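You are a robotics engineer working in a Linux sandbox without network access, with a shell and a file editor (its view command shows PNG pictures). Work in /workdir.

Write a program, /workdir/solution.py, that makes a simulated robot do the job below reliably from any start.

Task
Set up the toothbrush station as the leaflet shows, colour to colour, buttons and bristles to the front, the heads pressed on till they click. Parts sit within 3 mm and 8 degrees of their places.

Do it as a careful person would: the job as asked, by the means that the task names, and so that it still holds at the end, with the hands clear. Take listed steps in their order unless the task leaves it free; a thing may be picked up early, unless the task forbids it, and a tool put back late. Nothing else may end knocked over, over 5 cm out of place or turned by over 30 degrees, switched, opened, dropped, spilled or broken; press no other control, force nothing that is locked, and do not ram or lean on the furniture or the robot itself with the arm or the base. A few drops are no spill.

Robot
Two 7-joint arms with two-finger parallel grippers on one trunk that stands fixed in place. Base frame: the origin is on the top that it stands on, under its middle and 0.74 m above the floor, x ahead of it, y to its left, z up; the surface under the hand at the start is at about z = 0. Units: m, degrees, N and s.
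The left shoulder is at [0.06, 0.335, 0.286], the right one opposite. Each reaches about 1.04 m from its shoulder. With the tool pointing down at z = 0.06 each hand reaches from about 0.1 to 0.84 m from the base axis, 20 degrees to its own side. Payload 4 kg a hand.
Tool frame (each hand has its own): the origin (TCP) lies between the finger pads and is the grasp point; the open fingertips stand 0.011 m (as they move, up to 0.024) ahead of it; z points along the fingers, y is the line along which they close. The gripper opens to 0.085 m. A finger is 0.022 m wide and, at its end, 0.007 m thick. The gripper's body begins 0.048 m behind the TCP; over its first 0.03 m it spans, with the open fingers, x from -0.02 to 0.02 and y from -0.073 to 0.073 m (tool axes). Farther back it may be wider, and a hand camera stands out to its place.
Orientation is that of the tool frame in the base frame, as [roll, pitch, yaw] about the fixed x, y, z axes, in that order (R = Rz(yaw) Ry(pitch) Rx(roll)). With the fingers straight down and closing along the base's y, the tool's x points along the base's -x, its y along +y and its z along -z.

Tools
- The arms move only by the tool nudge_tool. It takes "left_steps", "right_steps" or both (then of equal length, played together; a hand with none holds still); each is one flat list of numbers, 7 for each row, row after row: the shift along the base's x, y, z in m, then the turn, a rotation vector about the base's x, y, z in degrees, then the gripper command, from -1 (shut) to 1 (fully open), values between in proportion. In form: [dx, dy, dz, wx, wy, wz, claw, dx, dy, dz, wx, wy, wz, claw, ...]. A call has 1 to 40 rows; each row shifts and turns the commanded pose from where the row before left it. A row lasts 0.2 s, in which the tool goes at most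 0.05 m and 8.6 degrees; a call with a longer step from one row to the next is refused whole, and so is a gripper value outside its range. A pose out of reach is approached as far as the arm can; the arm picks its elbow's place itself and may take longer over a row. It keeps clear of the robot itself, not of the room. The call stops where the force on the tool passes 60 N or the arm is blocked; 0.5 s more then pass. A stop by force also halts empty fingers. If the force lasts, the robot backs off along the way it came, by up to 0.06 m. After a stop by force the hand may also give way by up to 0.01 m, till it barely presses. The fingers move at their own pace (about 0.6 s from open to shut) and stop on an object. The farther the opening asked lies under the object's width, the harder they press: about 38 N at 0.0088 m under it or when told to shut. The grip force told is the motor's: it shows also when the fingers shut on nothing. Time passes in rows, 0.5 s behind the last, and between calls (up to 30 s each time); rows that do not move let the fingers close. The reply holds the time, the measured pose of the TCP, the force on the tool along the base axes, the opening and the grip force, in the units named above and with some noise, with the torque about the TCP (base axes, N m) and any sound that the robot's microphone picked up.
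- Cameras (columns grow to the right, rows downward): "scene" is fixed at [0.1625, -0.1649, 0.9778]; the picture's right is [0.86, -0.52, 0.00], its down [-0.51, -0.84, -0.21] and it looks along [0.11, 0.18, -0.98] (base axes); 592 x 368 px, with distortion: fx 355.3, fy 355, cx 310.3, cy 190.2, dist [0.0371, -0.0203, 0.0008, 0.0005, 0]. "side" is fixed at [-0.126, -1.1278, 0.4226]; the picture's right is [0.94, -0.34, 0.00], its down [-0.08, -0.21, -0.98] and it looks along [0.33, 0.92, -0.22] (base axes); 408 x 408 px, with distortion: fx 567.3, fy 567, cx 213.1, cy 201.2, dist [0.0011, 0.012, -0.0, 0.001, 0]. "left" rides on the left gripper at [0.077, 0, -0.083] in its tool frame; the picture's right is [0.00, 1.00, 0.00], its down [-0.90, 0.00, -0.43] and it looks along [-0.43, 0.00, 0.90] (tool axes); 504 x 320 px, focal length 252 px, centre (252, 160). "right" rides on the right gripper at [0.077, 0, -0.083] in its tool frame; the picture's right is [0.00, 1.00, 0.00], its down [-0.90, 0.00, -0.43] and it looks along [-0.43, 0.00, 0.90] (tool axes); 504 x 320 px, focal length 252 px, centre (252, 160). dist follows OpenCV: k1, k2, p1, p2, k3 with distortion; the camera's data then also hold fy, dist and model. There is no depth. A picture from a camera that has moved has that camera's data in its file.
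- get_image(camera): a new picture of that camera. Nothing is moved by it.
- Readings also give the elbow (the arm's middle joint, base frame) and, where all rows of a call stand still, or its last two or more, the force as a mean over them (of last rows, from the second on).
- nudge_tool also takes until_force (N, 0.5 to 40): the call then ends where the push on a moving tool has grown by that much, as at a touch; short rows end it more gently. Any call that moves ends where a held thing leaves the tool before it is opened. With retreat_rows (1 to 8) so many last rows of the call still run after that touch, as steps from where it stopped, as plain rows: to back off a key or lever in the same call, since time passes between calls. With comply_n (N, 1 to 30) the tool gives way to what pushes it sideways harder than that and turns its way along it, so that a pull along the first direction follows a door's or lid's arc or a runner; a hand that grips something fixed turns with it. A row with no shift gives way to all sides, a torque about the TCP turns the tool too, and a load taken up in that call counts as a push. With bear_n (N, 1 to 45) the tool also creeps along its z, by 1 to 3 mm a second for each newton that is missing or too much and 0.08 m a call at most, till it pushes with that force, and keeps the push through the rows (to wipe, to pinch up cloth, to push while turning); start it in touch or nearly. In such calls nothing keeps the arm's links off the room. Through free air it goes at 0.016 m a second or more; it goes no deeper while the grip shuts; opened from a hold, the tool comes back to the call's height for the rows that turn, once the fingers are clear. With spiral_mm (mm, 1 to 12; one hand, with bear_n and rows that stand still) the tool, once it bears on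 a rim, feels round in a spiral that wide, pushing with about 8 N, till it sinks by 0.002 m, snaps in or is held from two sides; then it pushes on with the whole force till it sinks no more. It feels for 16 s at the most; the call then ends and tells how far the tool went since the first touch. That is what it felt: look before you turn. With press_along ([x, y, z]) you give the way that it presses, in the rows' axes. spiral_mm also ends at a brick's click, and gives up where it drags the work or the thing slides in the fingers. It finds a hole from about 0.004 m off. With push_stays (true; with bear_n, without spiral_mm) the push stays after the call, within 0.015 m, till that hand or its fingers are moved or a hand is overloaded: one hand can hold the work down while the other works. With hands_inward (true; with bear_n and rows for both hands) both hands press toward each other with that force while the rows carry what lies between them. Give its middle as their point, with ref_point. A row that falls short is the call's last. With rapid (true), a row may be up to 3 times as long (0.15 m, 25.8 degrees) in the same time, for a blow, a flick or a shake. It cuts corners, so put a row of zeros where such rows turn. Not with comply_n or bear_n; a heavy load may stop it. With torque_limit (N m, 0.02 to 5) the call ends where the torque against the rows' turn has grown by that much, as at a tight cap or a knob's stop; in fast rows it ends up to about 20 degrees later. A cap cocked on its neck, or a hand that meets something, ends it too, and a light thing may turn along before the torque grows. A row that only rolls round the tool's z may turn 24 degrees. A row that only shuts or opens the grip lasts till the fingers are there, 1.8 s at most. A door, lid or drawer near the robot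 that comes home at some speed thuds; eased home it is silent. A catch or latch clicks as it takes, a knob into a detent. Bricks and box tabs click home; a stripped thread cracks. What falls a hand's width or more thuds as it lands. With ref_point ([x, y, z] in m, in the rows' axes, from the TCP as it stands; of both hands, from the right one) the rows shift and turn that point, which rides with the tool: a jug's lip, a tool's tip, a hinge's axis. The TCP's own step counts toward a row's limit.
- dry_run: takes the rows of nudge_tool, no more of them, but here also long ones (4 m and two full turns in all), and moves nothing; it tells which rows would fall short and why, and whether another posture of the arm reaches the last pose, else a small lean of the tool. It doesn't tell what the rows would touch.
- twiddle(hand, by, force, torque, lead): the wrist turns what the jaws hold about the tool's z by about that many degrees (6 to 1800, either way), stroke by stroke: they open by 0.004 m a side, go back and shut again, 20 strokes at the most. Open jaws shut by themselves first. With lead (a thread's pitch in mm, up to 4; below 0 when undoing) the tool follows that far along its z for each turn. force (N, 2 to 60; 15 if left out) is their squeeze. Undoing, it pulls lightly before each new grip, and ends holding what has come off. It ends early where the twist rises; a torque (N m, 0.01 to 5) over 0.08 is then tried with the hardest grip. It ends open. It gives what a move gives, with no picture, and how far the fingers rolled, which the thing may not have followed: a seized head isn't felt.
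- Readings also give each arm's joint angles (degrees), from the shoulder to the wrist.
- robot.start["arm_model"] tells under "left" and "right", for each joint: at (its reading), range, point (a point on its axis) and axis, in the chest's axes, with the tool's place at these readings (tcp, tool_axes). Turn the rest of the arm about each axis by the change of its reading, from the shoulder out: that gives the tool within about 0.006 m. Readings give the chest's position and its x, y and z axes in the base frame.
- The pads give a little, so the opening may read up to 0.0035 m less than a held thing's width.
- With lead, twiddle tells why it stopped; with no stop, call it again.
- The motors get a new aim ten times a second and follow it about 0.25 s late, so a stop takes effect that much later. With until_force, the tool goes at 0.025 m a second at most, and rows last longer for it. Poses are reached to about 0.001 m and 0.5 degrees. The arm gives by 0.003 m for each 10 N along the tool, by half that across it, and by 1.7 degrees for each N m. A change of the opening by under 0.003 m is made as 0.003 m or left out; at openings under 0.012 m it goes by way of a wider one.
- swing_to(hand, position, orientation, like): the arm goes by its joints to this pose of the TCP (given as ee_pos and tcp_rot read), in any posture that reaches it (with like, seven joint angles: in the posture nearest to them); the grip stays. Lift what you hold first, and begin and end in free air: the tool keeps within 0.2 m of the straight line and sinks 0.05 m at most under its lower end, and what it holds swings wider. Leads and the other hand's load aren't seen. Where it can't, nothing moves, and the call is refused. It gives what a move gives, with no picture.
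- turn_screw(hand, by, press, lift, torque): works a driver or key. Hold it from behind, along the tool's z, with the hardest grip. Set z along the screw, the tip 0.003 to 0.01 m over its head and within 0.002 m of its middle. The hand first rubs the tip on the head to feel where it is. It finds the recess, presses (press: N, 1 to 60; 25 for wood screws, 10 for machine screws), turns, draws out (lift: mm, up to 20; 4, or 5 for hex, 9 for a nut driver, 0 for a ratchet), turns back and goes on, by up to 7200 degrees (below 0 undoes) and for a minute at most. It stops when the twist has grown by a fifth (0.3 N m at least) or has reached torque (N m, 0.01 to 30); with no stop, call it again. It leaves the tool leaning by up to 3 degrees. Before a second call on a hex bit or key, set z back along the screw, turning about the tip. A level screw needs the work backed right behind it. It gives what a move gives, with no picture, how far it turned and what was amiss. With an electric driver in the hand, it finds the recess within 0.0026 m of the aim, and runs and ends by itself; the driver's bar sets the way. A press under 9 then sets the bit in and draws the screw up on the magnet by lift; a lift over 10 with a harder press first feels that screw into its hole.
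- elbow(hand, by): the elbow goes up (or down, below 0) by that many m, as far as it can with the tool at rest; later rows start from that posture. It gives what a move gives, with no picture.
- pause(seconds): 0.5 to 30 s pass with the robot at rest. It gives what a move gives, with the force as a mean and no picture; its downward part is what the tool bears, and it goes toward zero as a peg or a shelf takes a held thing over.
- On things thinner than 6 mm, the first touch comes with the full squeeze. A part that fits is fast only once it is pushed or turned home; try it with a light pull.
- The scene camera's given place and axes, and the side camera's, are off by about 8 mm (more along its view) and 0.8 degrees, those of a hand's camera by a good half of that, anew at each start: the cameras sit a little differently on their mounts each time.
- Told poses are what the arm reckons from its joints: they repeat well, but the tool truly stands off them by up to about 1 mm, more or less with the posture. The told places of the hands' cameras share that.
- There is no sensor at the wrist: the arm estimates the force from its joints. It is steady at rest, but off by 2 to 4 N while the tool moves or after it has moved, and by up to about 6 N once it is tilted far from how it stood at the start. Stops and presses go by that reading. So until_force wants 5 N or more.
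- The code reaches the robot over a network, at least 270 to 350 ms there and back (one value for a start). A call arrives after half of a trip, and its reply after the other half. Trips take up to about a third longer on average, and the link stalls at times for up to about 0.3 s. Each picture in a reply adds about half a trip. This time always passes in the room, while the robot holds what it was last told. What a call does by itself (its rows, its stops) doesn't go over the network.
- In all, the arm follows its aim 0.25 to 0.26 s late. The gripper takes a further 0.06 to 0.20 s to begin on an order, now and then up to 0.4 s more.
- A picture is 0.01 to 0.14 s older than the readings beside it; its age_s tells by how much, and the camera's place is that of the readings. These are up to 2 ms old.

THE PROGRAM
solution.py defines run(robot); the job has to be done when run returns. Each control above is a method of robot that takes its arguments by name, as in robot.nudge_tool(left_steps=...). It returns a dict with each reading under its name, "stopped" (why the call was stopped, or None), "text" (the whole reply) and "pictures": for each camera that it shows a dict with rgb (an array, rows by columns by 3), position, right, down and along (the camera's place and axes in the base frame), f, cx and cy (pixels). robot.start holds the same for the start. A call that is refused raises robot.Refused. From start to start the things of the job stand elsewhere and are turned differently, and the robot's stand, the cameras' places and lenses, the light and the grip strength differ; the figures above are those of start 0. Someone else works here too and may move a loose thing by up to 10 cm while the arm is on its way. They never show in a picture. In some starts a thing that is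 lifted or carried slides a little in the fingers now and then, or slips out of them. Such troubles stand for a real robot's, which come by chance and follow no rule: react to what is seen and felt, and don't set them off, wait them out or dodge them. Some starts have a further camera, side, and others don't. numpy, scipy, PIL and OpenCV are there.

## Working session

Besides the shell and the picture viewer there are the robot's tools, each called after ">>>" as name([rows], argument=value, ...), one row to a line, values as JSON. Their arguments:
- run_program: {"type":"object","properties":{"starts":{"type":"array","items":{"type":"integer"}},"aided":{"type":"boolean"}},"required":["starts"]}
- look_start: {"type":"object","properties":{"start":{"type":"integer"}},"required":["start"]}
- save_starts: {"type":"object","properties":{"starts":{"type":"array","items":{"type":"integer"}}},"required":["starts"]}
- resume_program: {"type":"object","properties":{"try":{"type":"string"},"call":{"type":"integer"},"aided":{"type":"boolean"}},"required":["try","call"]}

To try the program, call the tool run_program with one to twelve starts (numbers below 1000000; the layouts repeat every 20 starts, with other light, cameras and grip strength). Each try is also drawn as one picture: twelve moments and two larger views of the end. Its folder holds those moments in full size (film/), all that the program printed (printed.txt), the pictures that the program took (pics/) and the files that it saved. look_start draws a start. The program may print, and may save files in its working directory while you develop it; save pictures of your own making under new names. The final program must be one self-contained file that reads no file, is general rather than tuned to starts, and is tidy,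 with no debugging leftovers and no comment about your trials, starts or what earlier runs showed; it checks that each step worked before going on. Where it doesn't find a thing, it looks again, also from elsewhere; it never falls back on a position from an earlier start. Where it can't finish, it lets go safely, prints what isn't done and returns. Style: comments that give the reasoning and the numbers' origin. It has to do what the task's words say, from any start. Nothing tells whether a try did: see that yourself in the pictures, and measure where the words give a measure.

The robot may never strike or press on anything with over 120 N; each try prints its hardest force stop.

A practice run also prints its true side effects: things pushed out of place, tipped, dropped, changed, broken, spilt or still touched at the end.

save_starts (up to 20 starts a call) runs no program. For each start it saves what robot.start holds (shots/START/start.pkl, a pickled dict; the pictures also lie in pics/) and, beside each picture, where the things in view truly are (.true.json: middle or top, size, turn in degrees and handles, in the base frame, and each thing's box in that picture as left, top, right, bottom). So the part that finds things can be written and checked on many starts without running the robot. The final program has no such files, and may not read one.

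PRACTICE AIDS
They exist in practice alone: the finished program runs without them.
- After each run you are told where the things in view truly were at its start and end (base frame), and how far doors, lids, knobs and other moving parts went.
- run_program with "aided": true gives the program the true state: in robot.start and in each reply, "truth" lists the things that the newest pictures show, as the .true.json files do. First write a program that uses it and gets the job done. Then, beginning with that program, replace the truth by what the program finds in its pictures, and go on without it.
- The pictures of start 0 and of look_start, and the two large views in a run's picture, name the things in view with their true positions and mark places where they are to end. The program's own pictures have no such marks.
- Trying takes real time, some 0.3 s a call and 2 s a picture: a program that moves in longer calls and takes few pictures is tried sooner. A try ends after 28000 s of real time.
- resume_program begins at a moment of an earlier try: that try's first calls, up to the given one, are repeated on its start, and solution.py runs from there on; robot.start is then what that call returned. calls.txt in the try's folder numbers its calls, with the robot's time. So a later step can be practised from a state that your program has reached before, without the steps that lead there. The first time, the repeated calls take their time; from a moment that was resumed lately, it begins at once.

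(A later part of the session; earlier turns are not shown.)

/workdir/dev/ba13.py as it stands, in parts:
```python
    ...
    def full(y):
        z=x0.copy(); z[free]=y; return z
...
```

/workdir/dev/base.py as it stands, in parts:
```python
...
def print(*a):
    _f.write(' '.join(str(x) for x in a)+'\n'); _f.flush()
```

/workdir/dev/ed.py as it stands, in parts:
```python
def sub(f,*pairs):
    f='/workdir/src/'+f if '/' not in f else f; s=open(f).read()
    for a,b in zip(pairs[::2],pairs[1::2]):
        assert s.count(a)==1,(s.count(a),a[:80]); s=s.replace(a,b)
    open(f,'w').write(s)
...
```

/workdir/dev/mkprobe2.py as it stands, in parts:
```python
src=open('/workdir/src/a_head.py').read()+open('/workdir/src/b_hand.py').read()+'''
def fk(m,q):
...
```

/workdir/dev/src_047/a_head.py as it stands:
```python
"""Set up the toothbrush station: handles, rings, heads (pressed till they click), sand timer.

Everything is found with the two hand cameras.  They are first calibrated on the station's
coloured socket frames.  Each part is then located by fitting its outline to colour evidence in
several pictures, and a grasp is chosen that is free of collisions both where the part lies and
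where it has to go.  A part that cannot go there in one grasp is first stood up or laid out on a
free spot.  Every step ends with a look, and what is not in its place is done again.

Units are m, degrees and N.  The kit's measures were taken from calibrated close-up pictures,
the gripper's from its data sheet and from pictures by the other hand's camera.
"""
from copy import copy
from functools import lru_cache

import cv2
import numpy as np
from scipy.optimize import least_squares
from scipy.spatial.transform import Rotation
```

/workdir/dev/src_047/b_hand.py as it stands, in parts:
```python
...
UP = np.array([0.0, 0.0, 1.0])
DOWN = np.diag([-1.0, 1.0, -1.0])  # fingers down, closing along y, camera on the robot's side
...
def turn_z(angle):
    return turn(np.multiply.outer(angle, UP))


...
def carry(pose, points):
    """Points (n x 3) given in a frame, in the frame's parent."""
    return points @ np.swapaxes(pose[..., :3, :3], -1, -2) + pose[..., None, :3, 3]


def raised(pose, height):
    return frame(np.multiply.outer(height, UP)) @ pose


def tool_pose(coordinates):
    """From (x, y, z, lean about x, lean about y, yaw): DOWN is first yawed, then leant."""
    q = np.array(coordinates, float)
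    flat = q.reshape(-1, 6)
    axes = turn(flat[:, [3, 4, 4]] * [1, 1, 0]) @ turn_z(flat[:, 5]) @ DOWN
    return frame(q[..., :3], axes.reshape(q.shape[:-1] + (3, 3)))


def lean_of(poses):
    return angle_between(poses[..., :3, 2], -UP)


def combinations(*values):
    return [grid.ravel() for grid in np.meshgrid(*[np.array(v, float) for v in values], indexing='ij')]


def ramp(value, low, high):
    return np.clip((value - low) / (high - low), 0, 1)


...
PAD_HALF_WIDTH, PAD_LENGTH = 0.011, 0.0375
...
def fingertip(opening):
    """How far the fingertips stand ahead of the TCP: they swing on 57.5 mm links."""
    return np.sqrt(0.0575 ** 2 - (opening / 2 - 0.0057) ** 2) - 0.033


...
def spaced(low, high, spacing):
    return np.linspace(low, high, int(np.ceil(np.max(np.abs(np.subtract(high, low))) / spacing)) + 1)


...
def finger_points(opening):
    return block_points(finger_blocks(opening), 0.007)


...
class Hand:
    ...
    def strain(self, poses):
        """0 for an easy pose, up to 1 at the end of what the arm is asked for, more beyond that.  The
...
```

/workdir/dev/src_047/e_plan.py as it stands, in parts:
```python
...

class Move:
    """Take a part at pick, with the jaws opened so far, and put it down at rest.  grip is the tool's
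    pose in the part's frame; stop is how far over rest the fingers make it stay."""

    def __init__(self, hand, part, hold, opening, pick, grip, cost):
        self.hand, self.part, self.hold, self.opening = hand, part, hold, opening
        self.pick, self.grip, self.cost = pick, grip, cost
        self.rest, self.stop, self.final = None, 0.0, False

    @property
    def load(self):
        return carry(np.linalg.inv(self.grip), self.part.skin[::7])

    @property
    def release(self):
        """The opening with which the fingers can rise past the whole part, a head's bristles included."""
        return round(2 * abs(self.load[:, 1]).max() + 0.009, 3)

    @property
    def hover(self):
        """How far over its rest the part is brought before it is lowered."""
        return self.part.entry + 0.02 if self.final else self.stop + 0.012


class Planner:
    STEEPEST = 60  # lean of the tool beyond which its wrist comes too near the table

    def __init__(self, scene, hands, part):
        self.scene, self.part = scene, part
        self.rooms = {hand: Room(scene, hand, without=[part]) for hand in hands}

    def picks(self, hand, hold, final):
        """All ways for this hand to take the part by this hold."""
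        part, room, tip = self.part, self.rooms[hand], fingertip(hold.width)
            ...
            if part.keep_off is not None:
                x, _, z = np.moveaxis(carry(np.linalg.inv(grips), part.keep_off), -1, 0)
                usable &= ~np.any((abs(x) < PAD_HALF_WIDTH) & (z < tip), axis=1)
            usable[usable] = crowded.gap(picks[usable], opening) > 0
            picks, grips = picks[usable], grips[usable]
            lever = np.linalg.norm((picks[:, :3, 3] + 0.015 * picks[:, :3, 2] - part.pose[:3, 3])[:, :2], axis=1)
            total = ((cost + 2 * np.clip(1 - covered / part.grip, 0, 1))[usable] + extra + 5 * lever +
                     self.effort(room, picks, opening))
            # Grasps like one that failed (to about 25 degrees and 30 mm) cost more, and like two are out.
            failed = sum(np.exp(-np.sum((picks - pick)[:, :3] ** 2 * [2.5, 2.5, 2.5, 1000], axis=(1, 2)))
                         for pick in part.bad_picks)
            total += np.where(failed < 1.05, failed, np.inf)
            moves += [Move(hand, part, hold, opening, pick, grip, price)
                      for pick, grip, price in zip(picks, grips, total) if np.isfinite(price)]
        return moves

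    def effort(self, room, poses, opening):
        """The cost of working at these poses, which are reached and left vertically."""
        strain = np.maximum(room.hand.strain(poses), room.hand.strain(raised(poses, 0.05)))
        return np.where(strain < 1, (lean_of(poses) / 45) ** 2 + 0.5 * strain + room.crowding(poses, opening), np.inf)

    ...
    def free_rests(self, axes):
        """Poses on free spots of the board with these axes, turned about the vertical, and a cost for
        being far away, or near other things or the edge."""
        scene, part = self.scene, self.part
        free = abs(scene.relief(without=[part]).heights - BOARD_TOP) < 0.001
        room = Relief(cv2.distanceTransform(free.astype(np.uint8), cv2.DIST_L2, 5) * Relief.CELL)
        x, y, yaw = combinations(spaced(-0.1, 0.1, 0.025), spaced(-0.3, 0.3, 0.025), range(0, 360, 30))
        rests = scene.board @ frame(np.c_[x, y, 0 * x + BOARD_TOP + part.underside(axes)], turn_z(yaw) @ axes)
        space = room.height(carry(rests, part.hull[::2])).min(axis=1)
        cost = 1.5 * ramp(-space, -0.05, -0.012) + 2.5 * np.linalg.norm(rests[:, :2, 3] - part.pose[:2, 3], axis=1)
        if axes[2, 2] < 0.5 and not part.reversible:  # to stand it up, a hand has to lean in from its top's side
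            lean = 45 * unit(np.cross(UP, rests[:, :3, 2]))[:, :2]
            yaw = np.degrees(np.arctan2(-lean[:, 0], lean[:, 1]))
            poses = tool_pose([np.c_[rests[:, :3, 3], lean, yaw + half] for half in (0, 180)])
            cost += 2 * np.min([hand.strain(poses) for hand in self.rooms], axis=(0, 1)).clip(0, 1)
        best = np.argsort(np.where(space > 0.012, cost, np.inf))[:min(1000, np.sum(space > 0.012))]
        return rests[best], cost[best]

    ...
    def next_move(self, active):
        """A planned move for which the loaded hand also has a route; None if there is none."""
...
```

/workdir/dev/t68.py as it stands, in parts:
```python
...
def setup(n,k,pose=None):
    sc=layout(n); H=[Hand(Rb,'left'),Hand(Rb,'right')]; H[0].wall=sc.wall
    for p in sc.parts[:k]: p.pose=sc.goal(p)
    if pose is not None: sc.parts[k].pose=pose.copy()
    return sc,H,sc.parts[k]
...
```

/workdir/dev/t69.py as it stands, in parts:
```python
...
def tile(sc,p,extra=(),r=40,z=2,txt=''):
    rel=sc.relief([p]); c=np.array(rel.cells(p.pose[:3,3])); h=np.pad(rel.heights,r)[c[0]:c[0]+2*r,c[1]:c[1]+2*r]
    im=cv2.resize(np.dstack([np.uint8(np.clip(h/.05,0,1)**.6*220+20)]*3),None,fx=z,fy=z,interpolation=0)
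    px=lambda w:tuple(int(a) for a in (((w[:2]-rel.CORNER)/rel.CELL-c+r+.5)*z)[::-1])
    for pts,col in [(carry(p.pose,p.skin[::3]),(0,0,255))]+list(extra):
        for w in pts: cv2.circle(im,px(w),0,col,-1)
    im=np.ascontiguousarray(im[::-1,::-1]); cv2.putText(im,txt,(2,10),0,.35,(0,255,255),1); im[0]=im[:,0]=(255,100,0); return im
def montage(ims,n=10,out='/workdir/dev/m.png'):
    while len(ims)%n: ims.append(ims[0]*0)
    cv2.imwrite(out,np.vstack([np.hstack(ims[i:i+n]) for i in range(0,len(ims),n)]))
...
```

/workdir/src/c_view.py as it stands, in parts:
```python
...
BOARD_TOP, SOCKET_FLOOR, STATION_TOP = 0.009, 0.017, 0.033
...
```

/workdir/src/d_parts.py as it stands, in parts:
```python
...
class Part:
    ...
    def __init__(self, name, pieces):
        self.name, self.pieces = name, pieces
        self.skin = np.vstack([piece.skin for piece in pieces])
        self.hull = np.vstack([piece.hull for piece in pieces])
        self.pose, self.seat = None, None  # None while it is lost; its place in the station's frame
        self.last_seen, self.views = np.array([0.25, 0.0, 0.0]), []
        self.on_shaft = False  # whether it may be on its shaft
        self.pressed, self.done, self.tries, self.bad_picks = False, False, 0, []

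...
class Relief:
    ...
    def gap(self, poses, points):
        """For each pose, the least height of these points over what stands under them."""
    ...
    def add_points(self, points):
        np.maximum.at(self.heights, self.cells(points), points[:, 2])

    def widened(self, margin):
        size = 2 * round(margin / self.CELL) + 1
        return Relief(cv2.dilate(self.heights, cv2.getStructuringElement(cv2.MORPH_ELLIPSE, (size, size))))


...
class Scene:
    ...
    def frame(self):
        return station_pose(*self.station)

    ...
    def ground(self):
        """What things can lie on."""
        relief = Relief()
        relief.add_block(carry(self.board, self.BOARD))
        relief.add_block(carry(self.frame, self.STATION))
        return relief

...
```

View /workdir/dev/m.png

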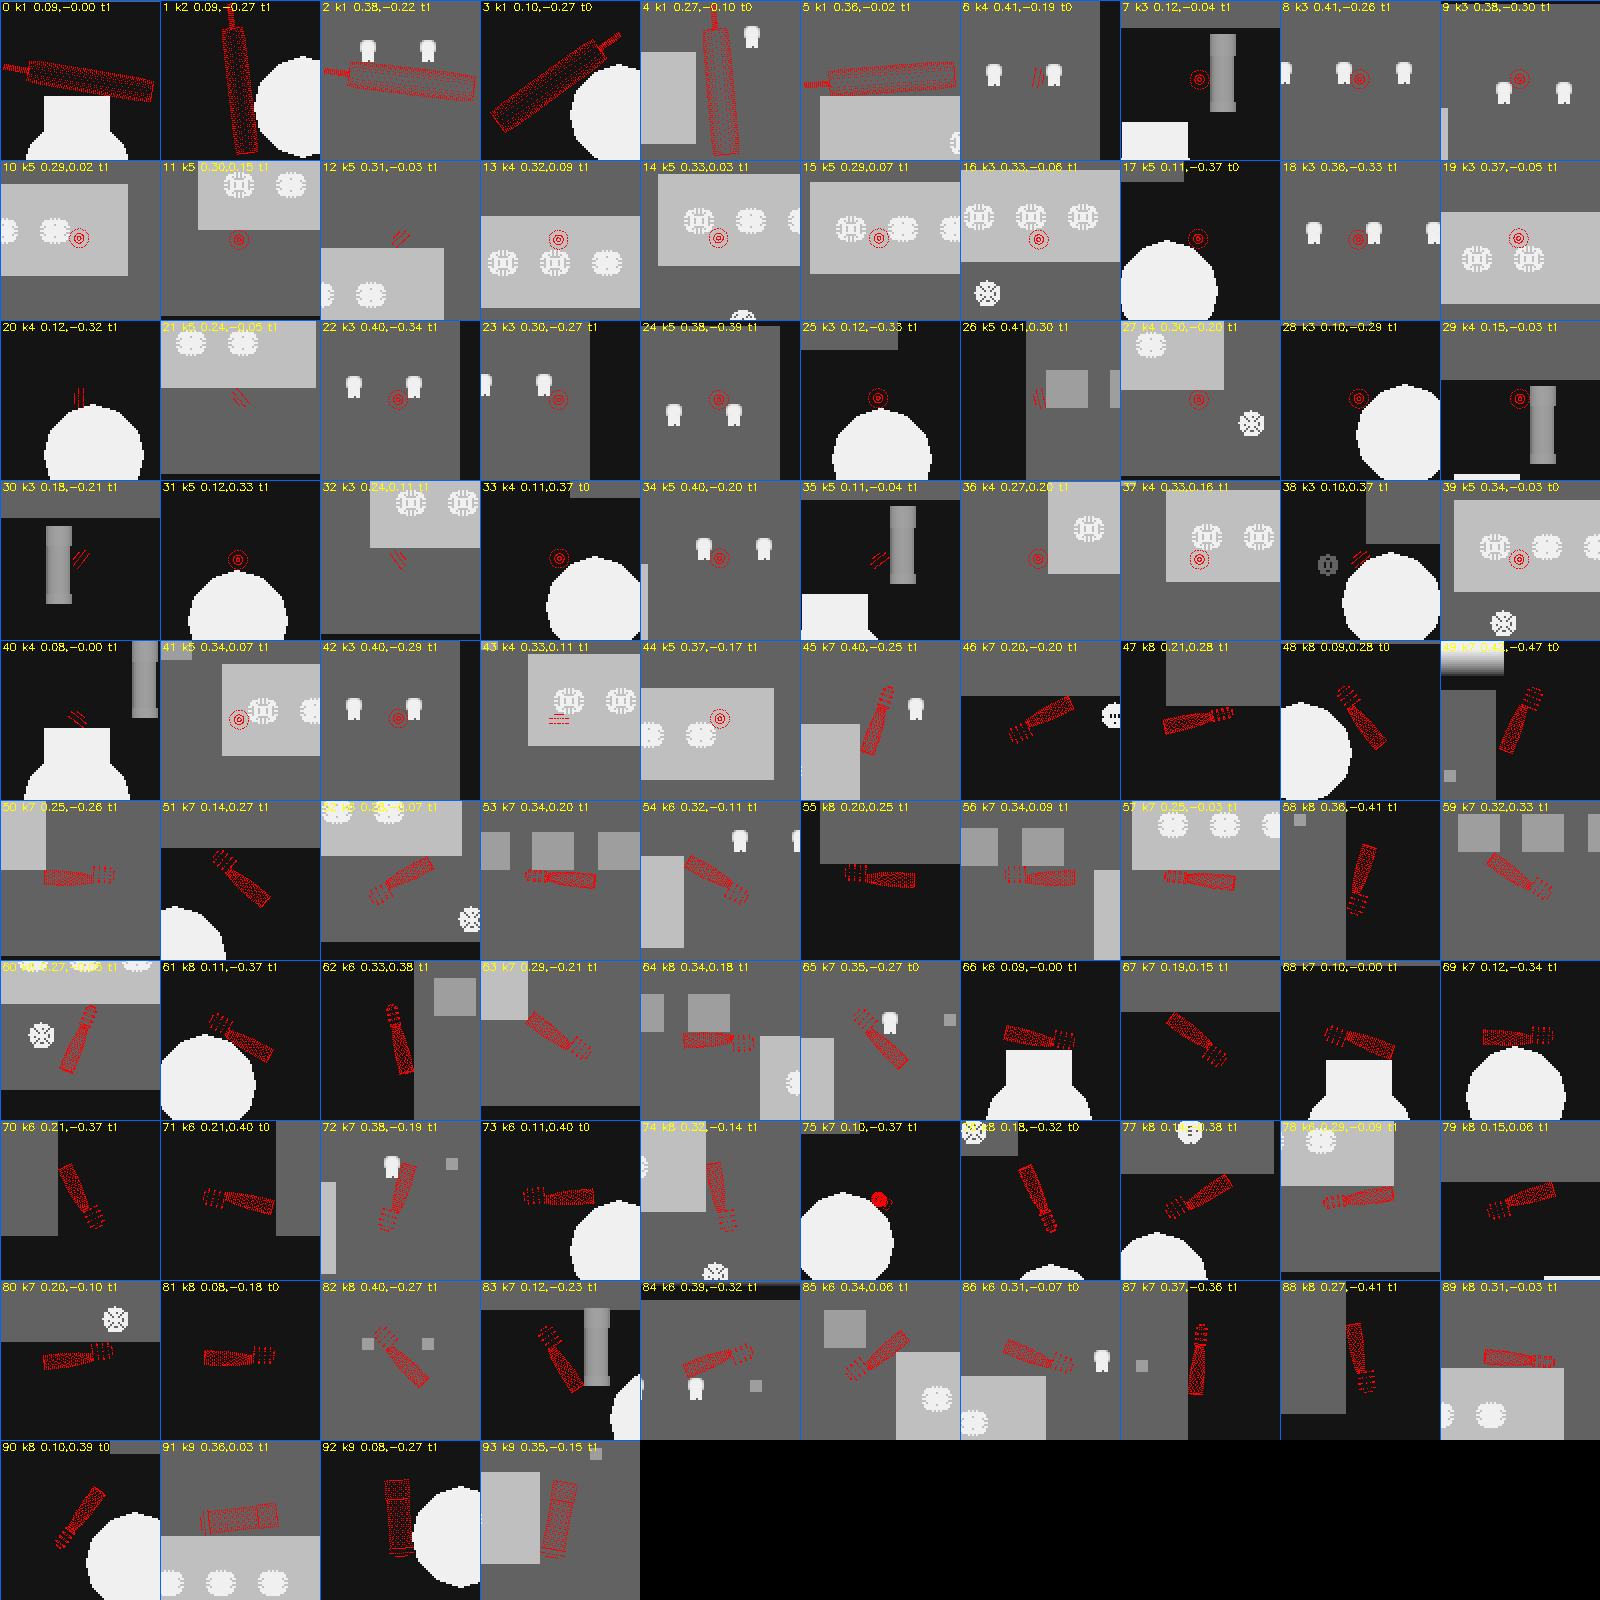

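```bash
cd /workdir && pkill -f t68.py; python3 - <<'E'
exec(open('/workdir/dev/ed.py').read())
sub('d_parts.py','''    def widened(self, margin):''','''    def clearance(self, low, high):
        """A map of the distance to the nearest place whose height is not within this range."""
        within = (self.heights > low) & (self.heights < high)
        return Relief(cv2.distanceTransform(within.astype(np.uint8), cv2.DIST_L2, 5) * self.CELL)

    def widened(self, margin):''',
"self.pressed, self.done, self.tries, self.bad_picks = False, False, 0, []","self.pressed, self.done, self.tries = False, False, 0\n        self.bad_picks, self.slides = [], []  # tool poses that are not to be used again")
sub('e_plan.py','''        free = abs(scene.relief(without=[part]).heights - BOARD_TOP) < 0.001
        room = Relief(cv2.distanceTransform(free.astype(np.uint8), cv2.DIST_L2, 5) * Relief.CELL)
''','''        room = scene.relief(without=[part]).clearance(BOARD_TOP - 0.001, BOARD_TOP + 0.001)
''',
'''            # Grasps like one that failed (to about 25 degrees and 30 mm) cost more, and like two are out.
            failed = sum(np.exp(-np.sum((picks - pick)[:, :3] ** 2 * [2.5, 2.5, 2.5, 1000], axis=(1, 2)))
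                         for pick in part.bad_picks)
            total += np.where(failed < 1.05, failed, np.inf)
''','''            total += repetition(picks, part.bad_picks)
''',
'''class Planner:
''','''def repetition(poses, failures):
    """Tool poses like one that failed (to about 25 degrees and 30 mm) cost more, and like two are out."""
    alike = sum(np.exp(-np.sum((poses - pose)[:, :3] ** 2 * [2.5, 2.5, 2.5, 1000], axis=(1, 2))) for pose in failures)
    return np.where(alike < 1.05, alike, np.inf)


class Planner:
''')
open('/workdir/src/e_plan.py','a').write('''
    def touches(self, hand, opening):
        """Tool poses with one fingertip on top of the part, where a hold would take it, and their costs."""
        part, room, points = self.part, self.rooms[hand], finger_points(opening)
        centres = sorted({centre for hold in part.holds for centre in hold.centres})
        lean, bearing, yaw, finger, centre = combinations((0, 20, 40), np.radians(range(0, 360, 45)),
                                                          range(0, 360, 30), (-1, 1), centres)
        poses = tool_pose(np.c_[carry(part.pose, np.outer(centre, UP)),
                                lean * np.cos(bearing), lean * np.sin(bearing), yaw])
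        downhill = np.clip(-10 * poses[:, 2, :2], -1, 1)  # the lowest edge or corner of its end does the work
        tips = np.c_[downhill * [PAD_HALF_WIDTH - 0.002, 0.002], np.full(len(poses), fingertip(opening))]
        tips[:, 1] += finger * (opening / 2 + 0.0035)
        alone = Relief()
        alone.add_points(carry(part.pose, part.skin))
        poses = poses @ frame(-tips)
        poses = raised(poses, -alone.widened(0.002).gap(poses, points))
        usable = ((lean > 0) | (bearing == 0)) & (hand.strain(poses) < 1)
        usable[usable] = room.gap(poses[usable], opening) > SLIDE_DEPTH
        poses = poses[usable]
        if len(poses) == 0:
            return poses, np.zeros(0)
        return poses, self.effort(room, poses, opening) + 10 * abs(centre[usable]) + 2 * repetition(poses, part.slides)

    def slide(self):
        """A part that leaves the fingers no room is drawn into the open with a fingertip: away from
        anything higher than its ground, and farther from what is tall.  Returns the hand, its opening
        and its poses at the touch and at the end, or None."""
        part, relief = self.part, self.scene.relief(without=[self.part])
        heights = carry(part.pose, part.hull)[:, 2]
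        lengths = spaced(0.005, 0.09, 0.005)
        shifts = frame(turn_z(np.arange(0, 360, 15))[:, None, :, 0] * lengths[:, None])  # by direction and length
        places = carry(shifts @ part.pose, part.hull)
        cost = 4 * lengths + 2 * np.min([hand.strain(shifts @ frame(part.pose[:3, 3], DOWN)) for hand in self.rooms], 0)
        for height, enough in ((heights.min() + 0.003, 0.04), (0.06, 0.08)):
            cost += 3 * ramp(-relief.clearance(-1, height).height(places).min(axis=-1), -enough, 0)
        lean = Relief(cv2.erode(relief.heights, np.ones((3, 3))))  # it may touch things now, and graze them
        blocked = np.logical_or.accumulate(lean.gap(shifts @ part.pose, part.skin[::3]) < -0.002, axis=1)
        cost[blocked | (lengths < 0.018) | (np.ptp(heights) > 0.06)] = np.inf  # what stands would only topple
        best, least = None, np.inf
        for (hand, room), opening in product(self.rooms.items(), (0.0, 0.06)):
            poses, prices = self.touches(hand, opening)
            for i in np.argsort(prices)[:40]:
                ways = shifts @ poses[i]
                open_ = np.logical_or.accumulate((prices[i] + cost < least)[:, ::-1], axis=1)[:, ::-1]
                if open_.any():
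                    open_[open_] = (room.gap(ways[open_], opening) > SLIDE_DEPTH) & (hand.strain(ways[open_]) < 1)
                    total = np.where(np.logical_and.accumulate(open_, axis=1), prices[i] + cost, np.inf)
                    if total.min() < least:
                        best, least = (hand, opening, poses[i], ways.reshape(-1, 4, 4)[total.argmin()]), total.min()
        return best
''')
sub('e_plan.py','''class Move:''','''SLIDE_DEPTH = 0.0025  # the arm gives so much under 8 N, with which a fingertip bears on a part to slide it


class Move:''')
sub('a_head.py','from functools import lru_cache\n','from functools import lru_cache\nfrom itertools import product\n')
E
cat > dev/t70.py <<'E'
exec(open("/workdir/dev/t69.py").read().split("\nif __name__")[0])
R=pickle.load(open('/workdir/dev/stuck.pkl','rb')); ims=[]; ids=[int(a) for a in sys.argv[2:]] or range(len(R))
for i in list(ids)[int(sys.argv[1])::2]:
    x=R[i]; sc,H,p=setup(x['n'],x['k'],x['pose']); txt=[]; extra=[]; t0=time.time(); ts=0
    for j in range(3):
        t0=time.time(); s=Planner(sc,H,p).slide(); ts=max(ts,time.time()-t0)
        if s is None: txt.append('NOSLIDE'); break
        h,o,a,b=s; d=b[:3,3]-a[:3,3]; txt.append(f'{h.name[0]} o{o*1e3:.0f} lean{lean_of(a):.0f} {np.linalg.norm(d)*1e3:.0f}mm')
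        if j==0: f=finger_points(o); f=f[f[:,2]>fingertip(o)-.008]; extra.append((carry(a,f),(0,255,0)))
        p.pose=frame(d)@p.pose; p.pose=raised(p.pose,-sc.ground().gap(p.pose,p.hull)); extra.append((carry(p.pose,p.skin[::5]),(255,128,0))); p.bad_picks=[]
        m=Planner(sc,H,p).next_move(H[0])
        if m: txt.append('OK'); break
    p.pose=x['pose']; ims.append((i,tile(sc,p,extra,txt=f"{i} {len(txt)-1} {txt[-1]}")))
    print(i,x['k'],f'{ts:.0f}s',' | '.join(txt),flush=True)
pickle.dump(ims,open(f'/tmp/ims{sys.argv[1]}.pkl','wb'))
E
cat > dev/t71.py <<'E'
exec(open("/workdir/dev/t69.py").read().split("\nif __name__")[0])
montage([im for i,im in sorted(sum([pickle.load(open(f'/tmp/ims{s}.pkl','rb')) for s in (0,1)],[]),key=lambda a:a[0])])
E
time timeout 570 dev/p2.sh t70.py 2 5 6 8 11 13 17 21 45 53 54 76 81 91
```

```text
2 1 1s r o0 lean20 90mm | OK
6 4 0s r o60 lean0 90mm | OK
11 5 0s l o0 lean40 55mm | OK
17 5 0s r o0 lean40 80mm | OK
45 7 1s r o0 lean0 70mm | OK
54 6 1s l o0 lean0 90mm | OK
81 8 1s l o60 lean20 40mm | OK
5 1 1s l o0 lean0 65mm | OK
8 3 0s NOSLIDE
13 4 0s l o0 lean40 80mm | OK
21 5 0s l o0 lean20 50mm | OK
53 7 1s r o60 lean0 40mm | OK
76 8 1s r o0 lean40 55mm | OK
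91 9 1s l o60 lean0 75mm | OK
real	0m36.165s
user	0m57.802s
sys	0m1.898s
```

```bash
cd /workdir; ls; ls dev | head -150; md5sum solution.py; wc -l src/* solution.py; cat dev/mk.sh
```

```text
dev
pics
runs
shots
solution.py
src
start0
ba.py
ba13.py
back0.pkl
back1.pkl
base.py
casts.npy
col.py
col2.py
corr0.npy
corr13.npy
dbg.py
drops0.pkl
drops1.pkl
e1.py
e2.py
e3.py
e4.py
e5.py
e6.py
e7.py
ed.py
ends.py
final_038.py
final_039.py
final_046.py
geo.py
heads.pkl
ik.py
k.py
lg.sh
m.png
m0.png
m1.png
m2.png
m3.png
mk.sh
mkprobe.py
mkprobe2.py
mont.py
odd.sh
off.py
p1.py
p2.py
p2.sh
pm.py
pp.sh
reb.py
seq.py
src_014
src_017
src_019
src_020
src_023
src_032
src_037
src_038
src_039
src_046
src_047
src_pre016
stuck.pkl
t1.py
t10.py
t11.py
t12.py
t13.py
t14.py
t15.py
t16.py
t17.py
t18.py
t19.py
t2.py
t20.py
t21.py
t22.py
t23.py
t24.py
t25.py
t26.py
t27.py
t28.py
t29.py
t3.py
t30.py
t31.py
t32.py
t33.py
t34.py
t35.py
t36.py
t37.py
t38.py
t39.py
t4.py
t40.py
t41.py
t42.py
t43.py
t44.py
t45.py
t46.py
t47.py
t48.py
t49.py
t5.py
t50.py
t51.py
t52.py
t53.py
t54.py
t55.py
t56.py
t57.py
t58.py
t59.py
t6.py
t60.py
t61.py
t62.py
t63.py
t64.py
t65.py
t66.py
t67.py
t68.py
t69.py
t7.py
t70.py
t71.py
t8.py
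tr.py
tr.txt
variants.py
wedge0.pkl
wedge1.pkl
b13b7c65cae8783ccdb1fd53c7093136  solution.py
    20 src/a_head.py
   357 src/b_hand.py
   201 src/c_view.py
   482 src/d_parts.py
   347 src/e_plan.py
   419 src/f_job.py
  1768 solution.py
  3594 total
#!/bin/bash
# mk.sh [python dict]: dev build; mk.sh final: final build
cd /workdir
python3 - "$1" <<'P'
import glob,sys
s='\n\n'.join(open(f).read().rstrip('\n')+'\n' for f in sorted(glob.glob('src/[a-z]_*.py')))
if sys.argv[1]!='final': s+=open('dev/dbg.py').read().replace('#CFG#','CFG = '+(sys.argv[1] or '{}'))
open('solution.py','w').write(s); compile(s,'solution.py','exec')
P
```

```bash
cd /workdir; cat src/a_head* src/b_hand*
```

```text
"""Set up the toothbrush station: handles, rings, heads (pressed till they click), sand timer.

Everything is found with the two hand cameras.  They are first calibrated on the station's
coloured socket frames.  Each part is then located by fitting its outline to colour evidence in
several pictures, and a grasp is chosen that is free of collisions both where the part lies and
where it has to go.  A part that cannot go there in one grasp is first stood up or laid out on a
free spot.  Every step ends with a look, and what is not in its place is done again.

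Units are m, degrees and N.  The kit's measures were taken from calibrated close-up pictures,
the gripper's from its data sheet and from pictures by the other hand's camera.
"""
from copy import copy
from functools import lru_cache
from itertools import product

import cv2
import numpy as np
from scipy.optimize import least_squares
from scipy.spatial.transform import Rotation

# ---------------------------------------------------------------------------------------------
# Poses
# ---------------------------------------------------------------------------------------------
UP = np.array([0.0, 0.0, 1.0])
DOWN = np.diag([-1.0, 1.0, -1.0])  # fingers down, closing along y, camera on the robot's side


def turn(vector):
    """Rotation matrices from rotation vectors in degrees."""
    return Rotation.from_rotvec(np.array(vector, float), degrees=True).as_matrix()


def turn_z(angle):
    return turn(np.multiply.outer(angle, UP))


def unit(vectors):
    return vectors / np.linalg.norm(vectors, axis=-1, keepdims=True)


def angle_between(a, b):
    return np.degrees(np.arccos(np.clip(np.sum(a * b, axis=-1), -1, 1)))


def upright_turn(axis):
    """Rotation vector of the shortest turn that takes the vertical to this axis."""
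    return unit(np.cross(UP, axis) + [1e-9, 0, 0]) * angle_between(axis, UP)[..., None]


def frame(place, axes=np.eye(3)):
    """Homogeneous transforms (also many at once)."""
    shape = np.broadcast_shapes(np.shape(place)[:-1], np.shape(axes)[:-2])
    result = np.zeros(shape + (4, 4))
    result[..., :3, :3], result[..., :3, 3], result[..., 3, 3] = axes, place, 1
    return result


def carry(pose, points):
    """Points (n x 3) given in a frame, in the frame's parent."""
    return points @ np.swapaxes(pose[..., :3, :3], -1, -2) + pose[..., None, :3, 3]


def raised(pose, height):
    return frame(np.multiply.outer(height, UP)) @ pose


def tool_pose(coordinates):
    """From (x, y, z, lean about x, lean about y, yaw): DOWN is first yawed, then leant."""
    q = np.array(coordinates, float)
    flat = q.reshape(-1, 6)
    axes = turn(flat[:, [3, 4, 4]] * [1, 1, 0]) @ turn_z(flat[:, 5]) @ DOWN
    return frame(q[..., :3], axes.reshape(q.shape[:-1] + (3, 3)))


def lean_of(poses):
    return angle_between(poses[..., :3, 2], -UP)


def combinations(*values):
    return [grid.ravel() for grid in np.meshgrid(*[np.array(v, float) for v in values], indexing='ij')]


def ramp(value, low, high):
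    return np.clip((value - low) / (high - low), 0, 1)


# ---------------------------------------------------------------------------------------------
# The gripper (tool frame)
# ---------------------------------------------------------------------------------------------
FULL_OPENING = 0.085
PAD_HALF_WIDTH, PAD_LENGTH = 0.011, 0.0375
CAMERA_PLACE = np.array([0.077, 0.0, -0.083])
CAMERA_ALONG = np.array([-0.43, 0.0, 0.90])
WRIST_BACK, UPPER_ARM, FOREARM = 0.31, 0.421, 0.314  # from the arm model
FOOT_ZONE = 0.06  # the robot keeps its gripper this far from the axis of an arm's foot, but for near the table


def fingertip(opening):
    """How far the fingertips stand ahead of the TCP: they swing on 57.5 mm links."""
    return np.sqrt(0.0575 ** 2 - (opening / 2 - 0.0057) ** 2) - 0.033


def box_corners(x, y, z):
    return np.array([[a, b, c] for a in x for b in y for c in z], float)


def finger_blocks(opening):
    """Both fingers as convex blocks, each a pair of rectangles (x range, y range, z)."""
    inner, tip = opening / 2, fingertip(opening)
    pad, link = (-PAD_HALF_WIDTH, PAD_HALF_WIDTH), (-0.0195, 0.0195)
    blocks = [
        [(pad, (inner, inner + 0.007), tip), (pad, (inner, inner + 0.013), tip - 0.006)],
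        [(pad, (inner, inner + 0.013), tip - 0.006), (pad, (inner, inner + 0.014), tip - 0.034)],
        [((-0.0135, 0.0135), (inner + 0.002, inner + 0.016), tip - 0.034),
         ((-0.0135, 0.0135), (inner + 0.002, inner + 0.030), tip - 0.051)],
        [((-0.0135, 0.0135), (inner + 0.015, inner + 0.030), tip - 0.051),
         ((-0.0135, 0.0135), (0.040, 0.073), -0.076)],
        [(link, (inner + 0.002, inner + 0.014), tip - 0.038), (link, (0.006, 0.020), -0.075)],
    ]
    return blocks + [[(x, (-y[1], -y[0]), z) for x, y, z in block] for block in blocks]


def spaced(low, high, spacing):
    return np.linspace(low, high, int(np.ceil(np.max(np.abs(np.subtract(high, low))) / spacing)) + 1)


def block_points(blocks, spacing):
    """Points on the surfaces of such blocks."""
    points = []
    for block in blocks:
        layers = spaced(*[np.r_[x, y, z] for x, y, z in block], spacing)
        for number, (x0, x1, y0, y1, z) in enumerate(layers):
            points += [(x, y, z) for x in spaced(x0, x1, spacing) for y in spaced(y0, y1, spacing)
                       if number in (0, len(layers) - 1) or x in (x0, x1) or y in (y0, y1)]
    return np.array(points)


@lru_cache(maxsize=None)
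def finger_points(opening):
    return block_points(finger_blocks(opening), 0.007)


def body_points():
    boxes = [((-0.02, 0.02), (-0.042, 0.042), (-0.048, -0.078)),  # palm
             ((0.04, 0.10), (-0.02, 0.02), (-0.074, -0.112)),  # camera
             ((-0.062, -0.033), (-0.015, 0.015), (-0.08, -0.122)),  # cable plug
             ((0.03, 0.072), (-0.045, 0.045), (-0.138, -0.18))]  # wrist module
    around = np.linspace(0, 2 * np.pi, 24, endpoint=False)
    tube = [(r * np.cos(a), r * np.sin(a), z) for a in around for r, z in
            [(0.03, -0.076)] + [(0.042 if z > -0.15 else 0.047, z) for z in spaced(-0.076, -0.36, 0.018)]]
    return np.vstack([block_points([[(x, y, z) for z in ends] for x, y, ends in boxes], 0.013), tube])


BODY_POINTS = body_points()


# ---------------------------------------------------------------------------------------------
# One arm with its gripper and camera
# ---------------------------------------------------------------------------------------------
class Hand:
    """The arm is kept with its elbow straight over the line from shoulder to wrist.  There it is
    clear of the wall, and its joints follow from the tool's pose alone."""

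    def __init__(self, robot, name):
        self.robot, self.name = robot, name
        self.side = 1 if name == 'left' else -1
        self.shoulder = np.array([0.06, 0.335 * self.side, 0.286])
        self.model = {key: np.array(values) for key, values in robot.start['arm_model'][name].items()}
        # At the park the last joint is in mid-range, and the upper arm leans clear of its upright dead point.
        self.park = tool_pose([0.44, 0.36 * self.side, 0.36, 0, 0, 180])
        self.mount = np.zeros(6)  # the camera's shift (m) and turn (rad) from its told place
        self.white = np.array([225.0, 215.0, 198.0])  # under warm room light, until it is measured
        self.wall = 0.47  # y of the wall on the left: as near as it may be, until the station is found
        self.jaws = FULL_OPENING  # the opening that is asked for
        self.load = None  # points of the held part, in the tool frame
        self.clicked = False  # whether a click was heard since the last grasp
        self.take_reply(robot.start)

    def take_reply(self, reply):
        axes = Rotation.from_euler('xyz', reply[self.name + '_tcp_rot'], degrees=True).as_matrix()
        self.pose = frame(reply[self.name + '_ee_pos'], axes)
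        self.opening = reply[self.name + '_opening']
        self.squeeze = reply[self.name + '_finger_force']
        self.elbow = np.array(reply[self.name + '_elbow'], float)
        self.joints = np.array(reply[self.name + '_joint angles'], float)
        self.stopped = reply.get('stopped')
        self.clicked |= any('heard' in line and ('snap' in line or 'click' in line)
                            for line in reply.get('text', '').splitlines())

    def call(self, control, **arguments):
        """A call that is refused moves nothing, and counts as stopped."""
        try:
            self.take_reply(control(**arguments))
        except self.robot.Refused:
            self.stopped = 'refused'

    def posture(self, poses):
        """For tool poses: the way from shoulder to wrist, the elbow's place, the wrist's bend (below
        0 where it would fold the other way) and the last joint's angle."""
        along = poses[..., :3, 2]
        reach = poses[..., :3, 3] - WRIST_BACK * along - self.shoulder
        length = np.linalg.norm(reach, axis=-1, keepdims=True)
        line = reach / length
        across = unit(np.cross(line, UP))
        share = np.clip((FOREARM ** 2 + length ** 2 - UPPER_ARM ** 2) / (2 * FOREARM * length), -1, 1)
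        forearm = line * share - np.cross(across, line) * np.sqrt(1 - share ** 2)
        hinge = np.cross(along, forearm)
        bend = angle_between(forearm, along) * np.sign(np.sum(hinge * across, axis=-1))
        twist = np.arctan2(-np.sum(hinge * poses[..., :3, 0], axis=-1), np.sum(hinge * poses[..., :3, 1], axis=-1))
        return reach, self.shoulder + reach - FOREARM * forearm, bend, np.degrees(twist)

    def strain(self, poses):
        """0 for an easy pose, up to 1 at the end of what the arm is asked for, more beyond that.  The
        elbow folds to a reach of 0.25 m, the wrist bends to 117 degrees, the last joint turns to 175.
        The links have to pass 0.1 m in front of the camera mast, which stands at the origin."""
        reach, elbow, bend, twist = self.posture(poses)
        length = np.linalg.norm(reach, axis=-1)
        inmost = self.shoulder + reach / np.maximum(1, -reach[..., 1:2] / self.shoulder[1])  # up to the middle
        from_mast = np.maximum(inmost[..., 0], inmost[..., 1] * self.side)
        return np.max([np.zeros_like(length), (0.31 - length) / 0.04, (length - 0.66) / 0.05,
                       (25 - bend) / 15, (bend - 95) / 15, (abs(twist) - 120) / 40,
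                       (elbow[..., 1] - self.wall + 0.16) / 0.075, (0.14 - from_mast) / 0.04], axis=0)

    def links(self, joints):
        """For these joint angles, the frames that carry the arm model's seven joints and its tool."""
        links = [frame(self.shoulder * UP)]  # the chest
        for point, axis, angle in zip(self.model['point'], self.model['axis'], joints - self.model['at']):
            links.append(links[-1] @ frame(point, turn(axis * angle)) @ frame(-point))
        return np.array(links)

    def elbow_forecast(self, poses):
        """The elbow's y at these poses, if the arm follows them with the least turning of its joints."""
        joints, forecast = self.joints, []
        for pose in poses:
            for _ in range(2):
                links = self.links(joints)
                tool = links[7] @ frame(self.model['tcp'], self.model['tool_axes'].T)
                points = carry(links[:7], self.model['point'][:, None])[:, 0]
                axes = np.einsum('nij,nj->ni', links[:7, :3, :3], self.model['axis'])
                jacobian = np.c_[np.cross(axes, tool[:3, 3] - points), axes].T
                spin = Rotation.from_matrix(pose[:3, :3] @ tool[:3, :3].T).as_rotvec()
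                change = np.linalg.pinv(jacobian, 0.005) @ np.r_[pose[:3, 3] - tool[:3, 3], spin]
                joints = np.clip(joints + np.degrees(change), *self.model['range'].T)
            forecast.append(points[3, 1])
        return np.array(forecast)

    def coordinates(self, pose):
        """The inverse of tool_pose.  Paths are straight in these, so the yaw is counted in the same
        turn as the last joint: then no path crosses that joint's end."""
        lean = upright_turn(-pose[..., :3, 2])
        level = turn(-lean) @ pose[..., :3, :3] @ DOWN
        reach, _, _, twist = self.posture(pose)
        about = 180 + np.degrees(np.arctan2(reach[..., 1], reach[..., 0])) + twist
        yaw = about + (np.degrees(np.arctan2(level[..., 1, 0], level[..., 0, 0])) - about + 180) % 360 - 180
        return np.concatenate([pose[..., :3, 3], lean[..., :2], yaw[..., None]], axis=-1)

    def between(self, start, end, step, angle):
        """Poses from just after start to end, at most a step (m) and an angle apart."""
        a, b = self.coordinates(start), self.coordinates(end)
        swing = np.linalg.norm(b[3:5] - a[3:5]) + abs(b[5] - a[5])
        count = int(max(1, np.ceil(np.linalg.norm(b[:3] - a[:3]) / step), np.ceil(swing / angle)))
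        return list(tool_pose(np.linspace(a, b, count + 1)[1:]))

    def over(self, pose, height):
        """The pose raised, and moved outward if the fingers or the load are in the zone round the foot."""
        points = np.vstack([finger_points(self.jaws)] + ([] if self.load is None else [self.load]))
        lack = FOOT_ZONE + 0.009 - np.linalg.norm((carry(pose, points) - self.shoulder)[:, :2], axis=1).min()
        return frame(max(0, lack) * unit((pose[:3, 3] - self.shoulder) * [1, 1, 0])) @ raised(pose, height)

    def nudge(self, poses, **options):
        steps = []
        for last, pose in zip([self.pose, *poses], poses):
            spin = Rotation.from_matrix(pose[:3, :3] @ last[:3, :3].T).as_rotvec(degrees=True)
            steps += [*(pose[:3, 3] - last[:3, 3]), *spin, 2 * self.jaws / FULL_OPENING - 1]
        self.call(self.robot.nudge_tool, **{self.name + '_steps': [float(v) for v in steps]}, **options)

    def holding(self):
        """Empty fingers go on to the opening that was asked for."""
        return self.opening > self.jaws + 0.003 and self.squeeze > 5

    def move(self, *path, step=0.045):
        """Through free air; False if the arm fell short or lost its load.  As the tool turns, the elbow
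        swings aside by up to 2 mm a degree, and near the arm's dead point by more than that.  The rows
        are split so that it can be put back in time."""
        step, angle = (step, 8.3) if self.load is None else (min(step, 0.02), 5)
        poses, limit = [self.pose], self.wall - 0.07  # 0.04 m from the wall the elbow would touch it
        for start, end in zip([self.pose, *path], path):
            if not np.allclose(start, end, atol=0.0005):  # a still row keeps the corner from being cut
                poses += self.between(start, end, step, angle) + [end]
        while len(poses) > 2:
            ahead, before = np.array(poses[:-1]), self.elbow[1]
            turned = np.cumsum(Rotation.from_matrix(ahead[1:, :3, :3] @ ahead[:-1, :3, :3].swapaxes(1, 2)).magnitude())
            elbows = self.posture(ahead)[1][:, 1]
            worst = np.maximum.accumulate(np.maximum(before + elbows[1:] - elbows[0] + 0.002 * np.degrees(turned),
                                                     self.elbow_forecast(ahead[1:]) + 0.015))
            count = np.clip(np.sum((worst < limit) & (np.degrees(turned) < 130)), 1, 39)
            self.nudge(poses[:count + 1])  # the first row makes up for what the last call missed
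            poses = poses[count:]
            if self.stopped or self.miss(poses[0]) > 0.012 or (self.load is not None and not self.holding()):
                return False
            if np.linalg.norm(self.elbow - self.posture(self.pose)[1]) > 0.14:
                self.call(self.robot.elbow, hand=self.name, by=0.1)
            if self.elbow[1] > max(limit - 0.05, self.posture(self.pose)[1][1] + 0.01):
                self.tuck_elbow()
            if self.elbow[1] > max(limit, before + 0.002):
                return False
        return True

    def tuck_elbow(self):
        """Swing the elbow up to 60 mm away from the wall.  If no joint turns by over 45 degrees, the tool
        strays by 5 mm at most on the way."""
        def places(joints):
            """Three points of the tool and the elbow's y, which is given less weight."""
            links = self.links(joints)
            elbow = carry(links[3], self.model['point'])[3]
            return np.r_[carry(links[7], self.model['tcp'] + 0.1 * np.eye(3)).ravel(), 0.2 * elbow[1]]

        wanted = places(self.joints) - np.r_[np.zeros(9), 0.2 * 0.06]
        change = least_squares(lambda joints: places(joints) - wanted, self.joints, x_scale=10).x - self.joints
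        self.swing(self.pose, self.joints + change / max(1, abs(change).max() / 45))

    def feel(self, target, force, step=0.002):
        """Toward the target until something pushes back with this force; True if it did.  A stop comes
        0.25 s late, so at 2 mm a row the push grows by another 8 N."""
        poses = self.between(self.pose, target, step, 4)
        for first in range(0, len(poses), 40):
            self.nudge(poses[first:first + 40], until_force=force)
            if self.stopped:
                return True
        return False

    def miss(self, target):
        """How far off the tool is, at the TCP or at the ends of what it may hold."""
        points = np.array([[0, 0, 0], [0, 0, 0.12], [0.05, 0, 0]])
        return np.linalg.norm(carry(self.pose, points) - carry(target, points), axis=1).max()

    def trim(self, target, point=(0, 0, 0)):
        """Bring this point (tool frame) to where the target has it.  The joints' friction leaves 0.5 mm
        at random after every move, so only what is well over that is worth another try."""
        for tolerance in (0.0009, 0.0014, 0.0025):
            if np.linalg.norm((self.pose - target) @ np.r_[point, 1]) < tolerance:
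                return True
            if tolerance < 0.002:
                self.nudge(self.between(self.pose, target, 0.01, 4))
        return False

    def set_jaws(self, opening):
        self.jaws = float(np.clip(opening, 0, FULL_OPENING))
        self.nudge([self.pose] * 2)

    def wound_up(self):
        """While the upper arm is about upright, joints 1 and 3 may turn against each other toward their
        ends.  At the park they can be turned back without a wide swing."""
        return abs(self.joints[[0, 2]]).max() > 125

    def swing(self, pose, joints):
        angles = Rotation.from_matrix(pose[:3, :3]).as_euler('xyz', degrees=True)
        self.call(self.robot.swing_to, hand=self.name, position=pose[:3, 3].tolist(),
                  orientation=angles.tolist(), like=[float(angle) for angle in joints])

    def swing_to_park(self):
        """From any posture to the one that the paths are planned for."""
        self.move(raised(self.pose, max(0, self.park[2, 3] - self.pose[2, 3])), step=0.03)
        self.swing(self.park, [0, 10, 0, 80, 0, 90, 0])
        if self.stopped:
            self.move(self.park)

    def picture(self):
        return View(self, self.robot.get_image(camera=self.name)['pictures'][self.name])


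def looking_at(point, distance, lean_x=0.0, lean_y=0.0, yaw=180.0):
    """The tool poses that have this point in the middle of the hand camera's picture."""
    distance, *angles = np.broadcast_arrays(distance, 0, 0, 0, lean_x, lean_y, yaw)
    offset = CAMERA_PLACE + np.multiply.outer(distance, CAMERA_ALONG)
    return frame(point) @ tool_pose(np.stack(angles, axis=-1)) @ frame(-offset)
```

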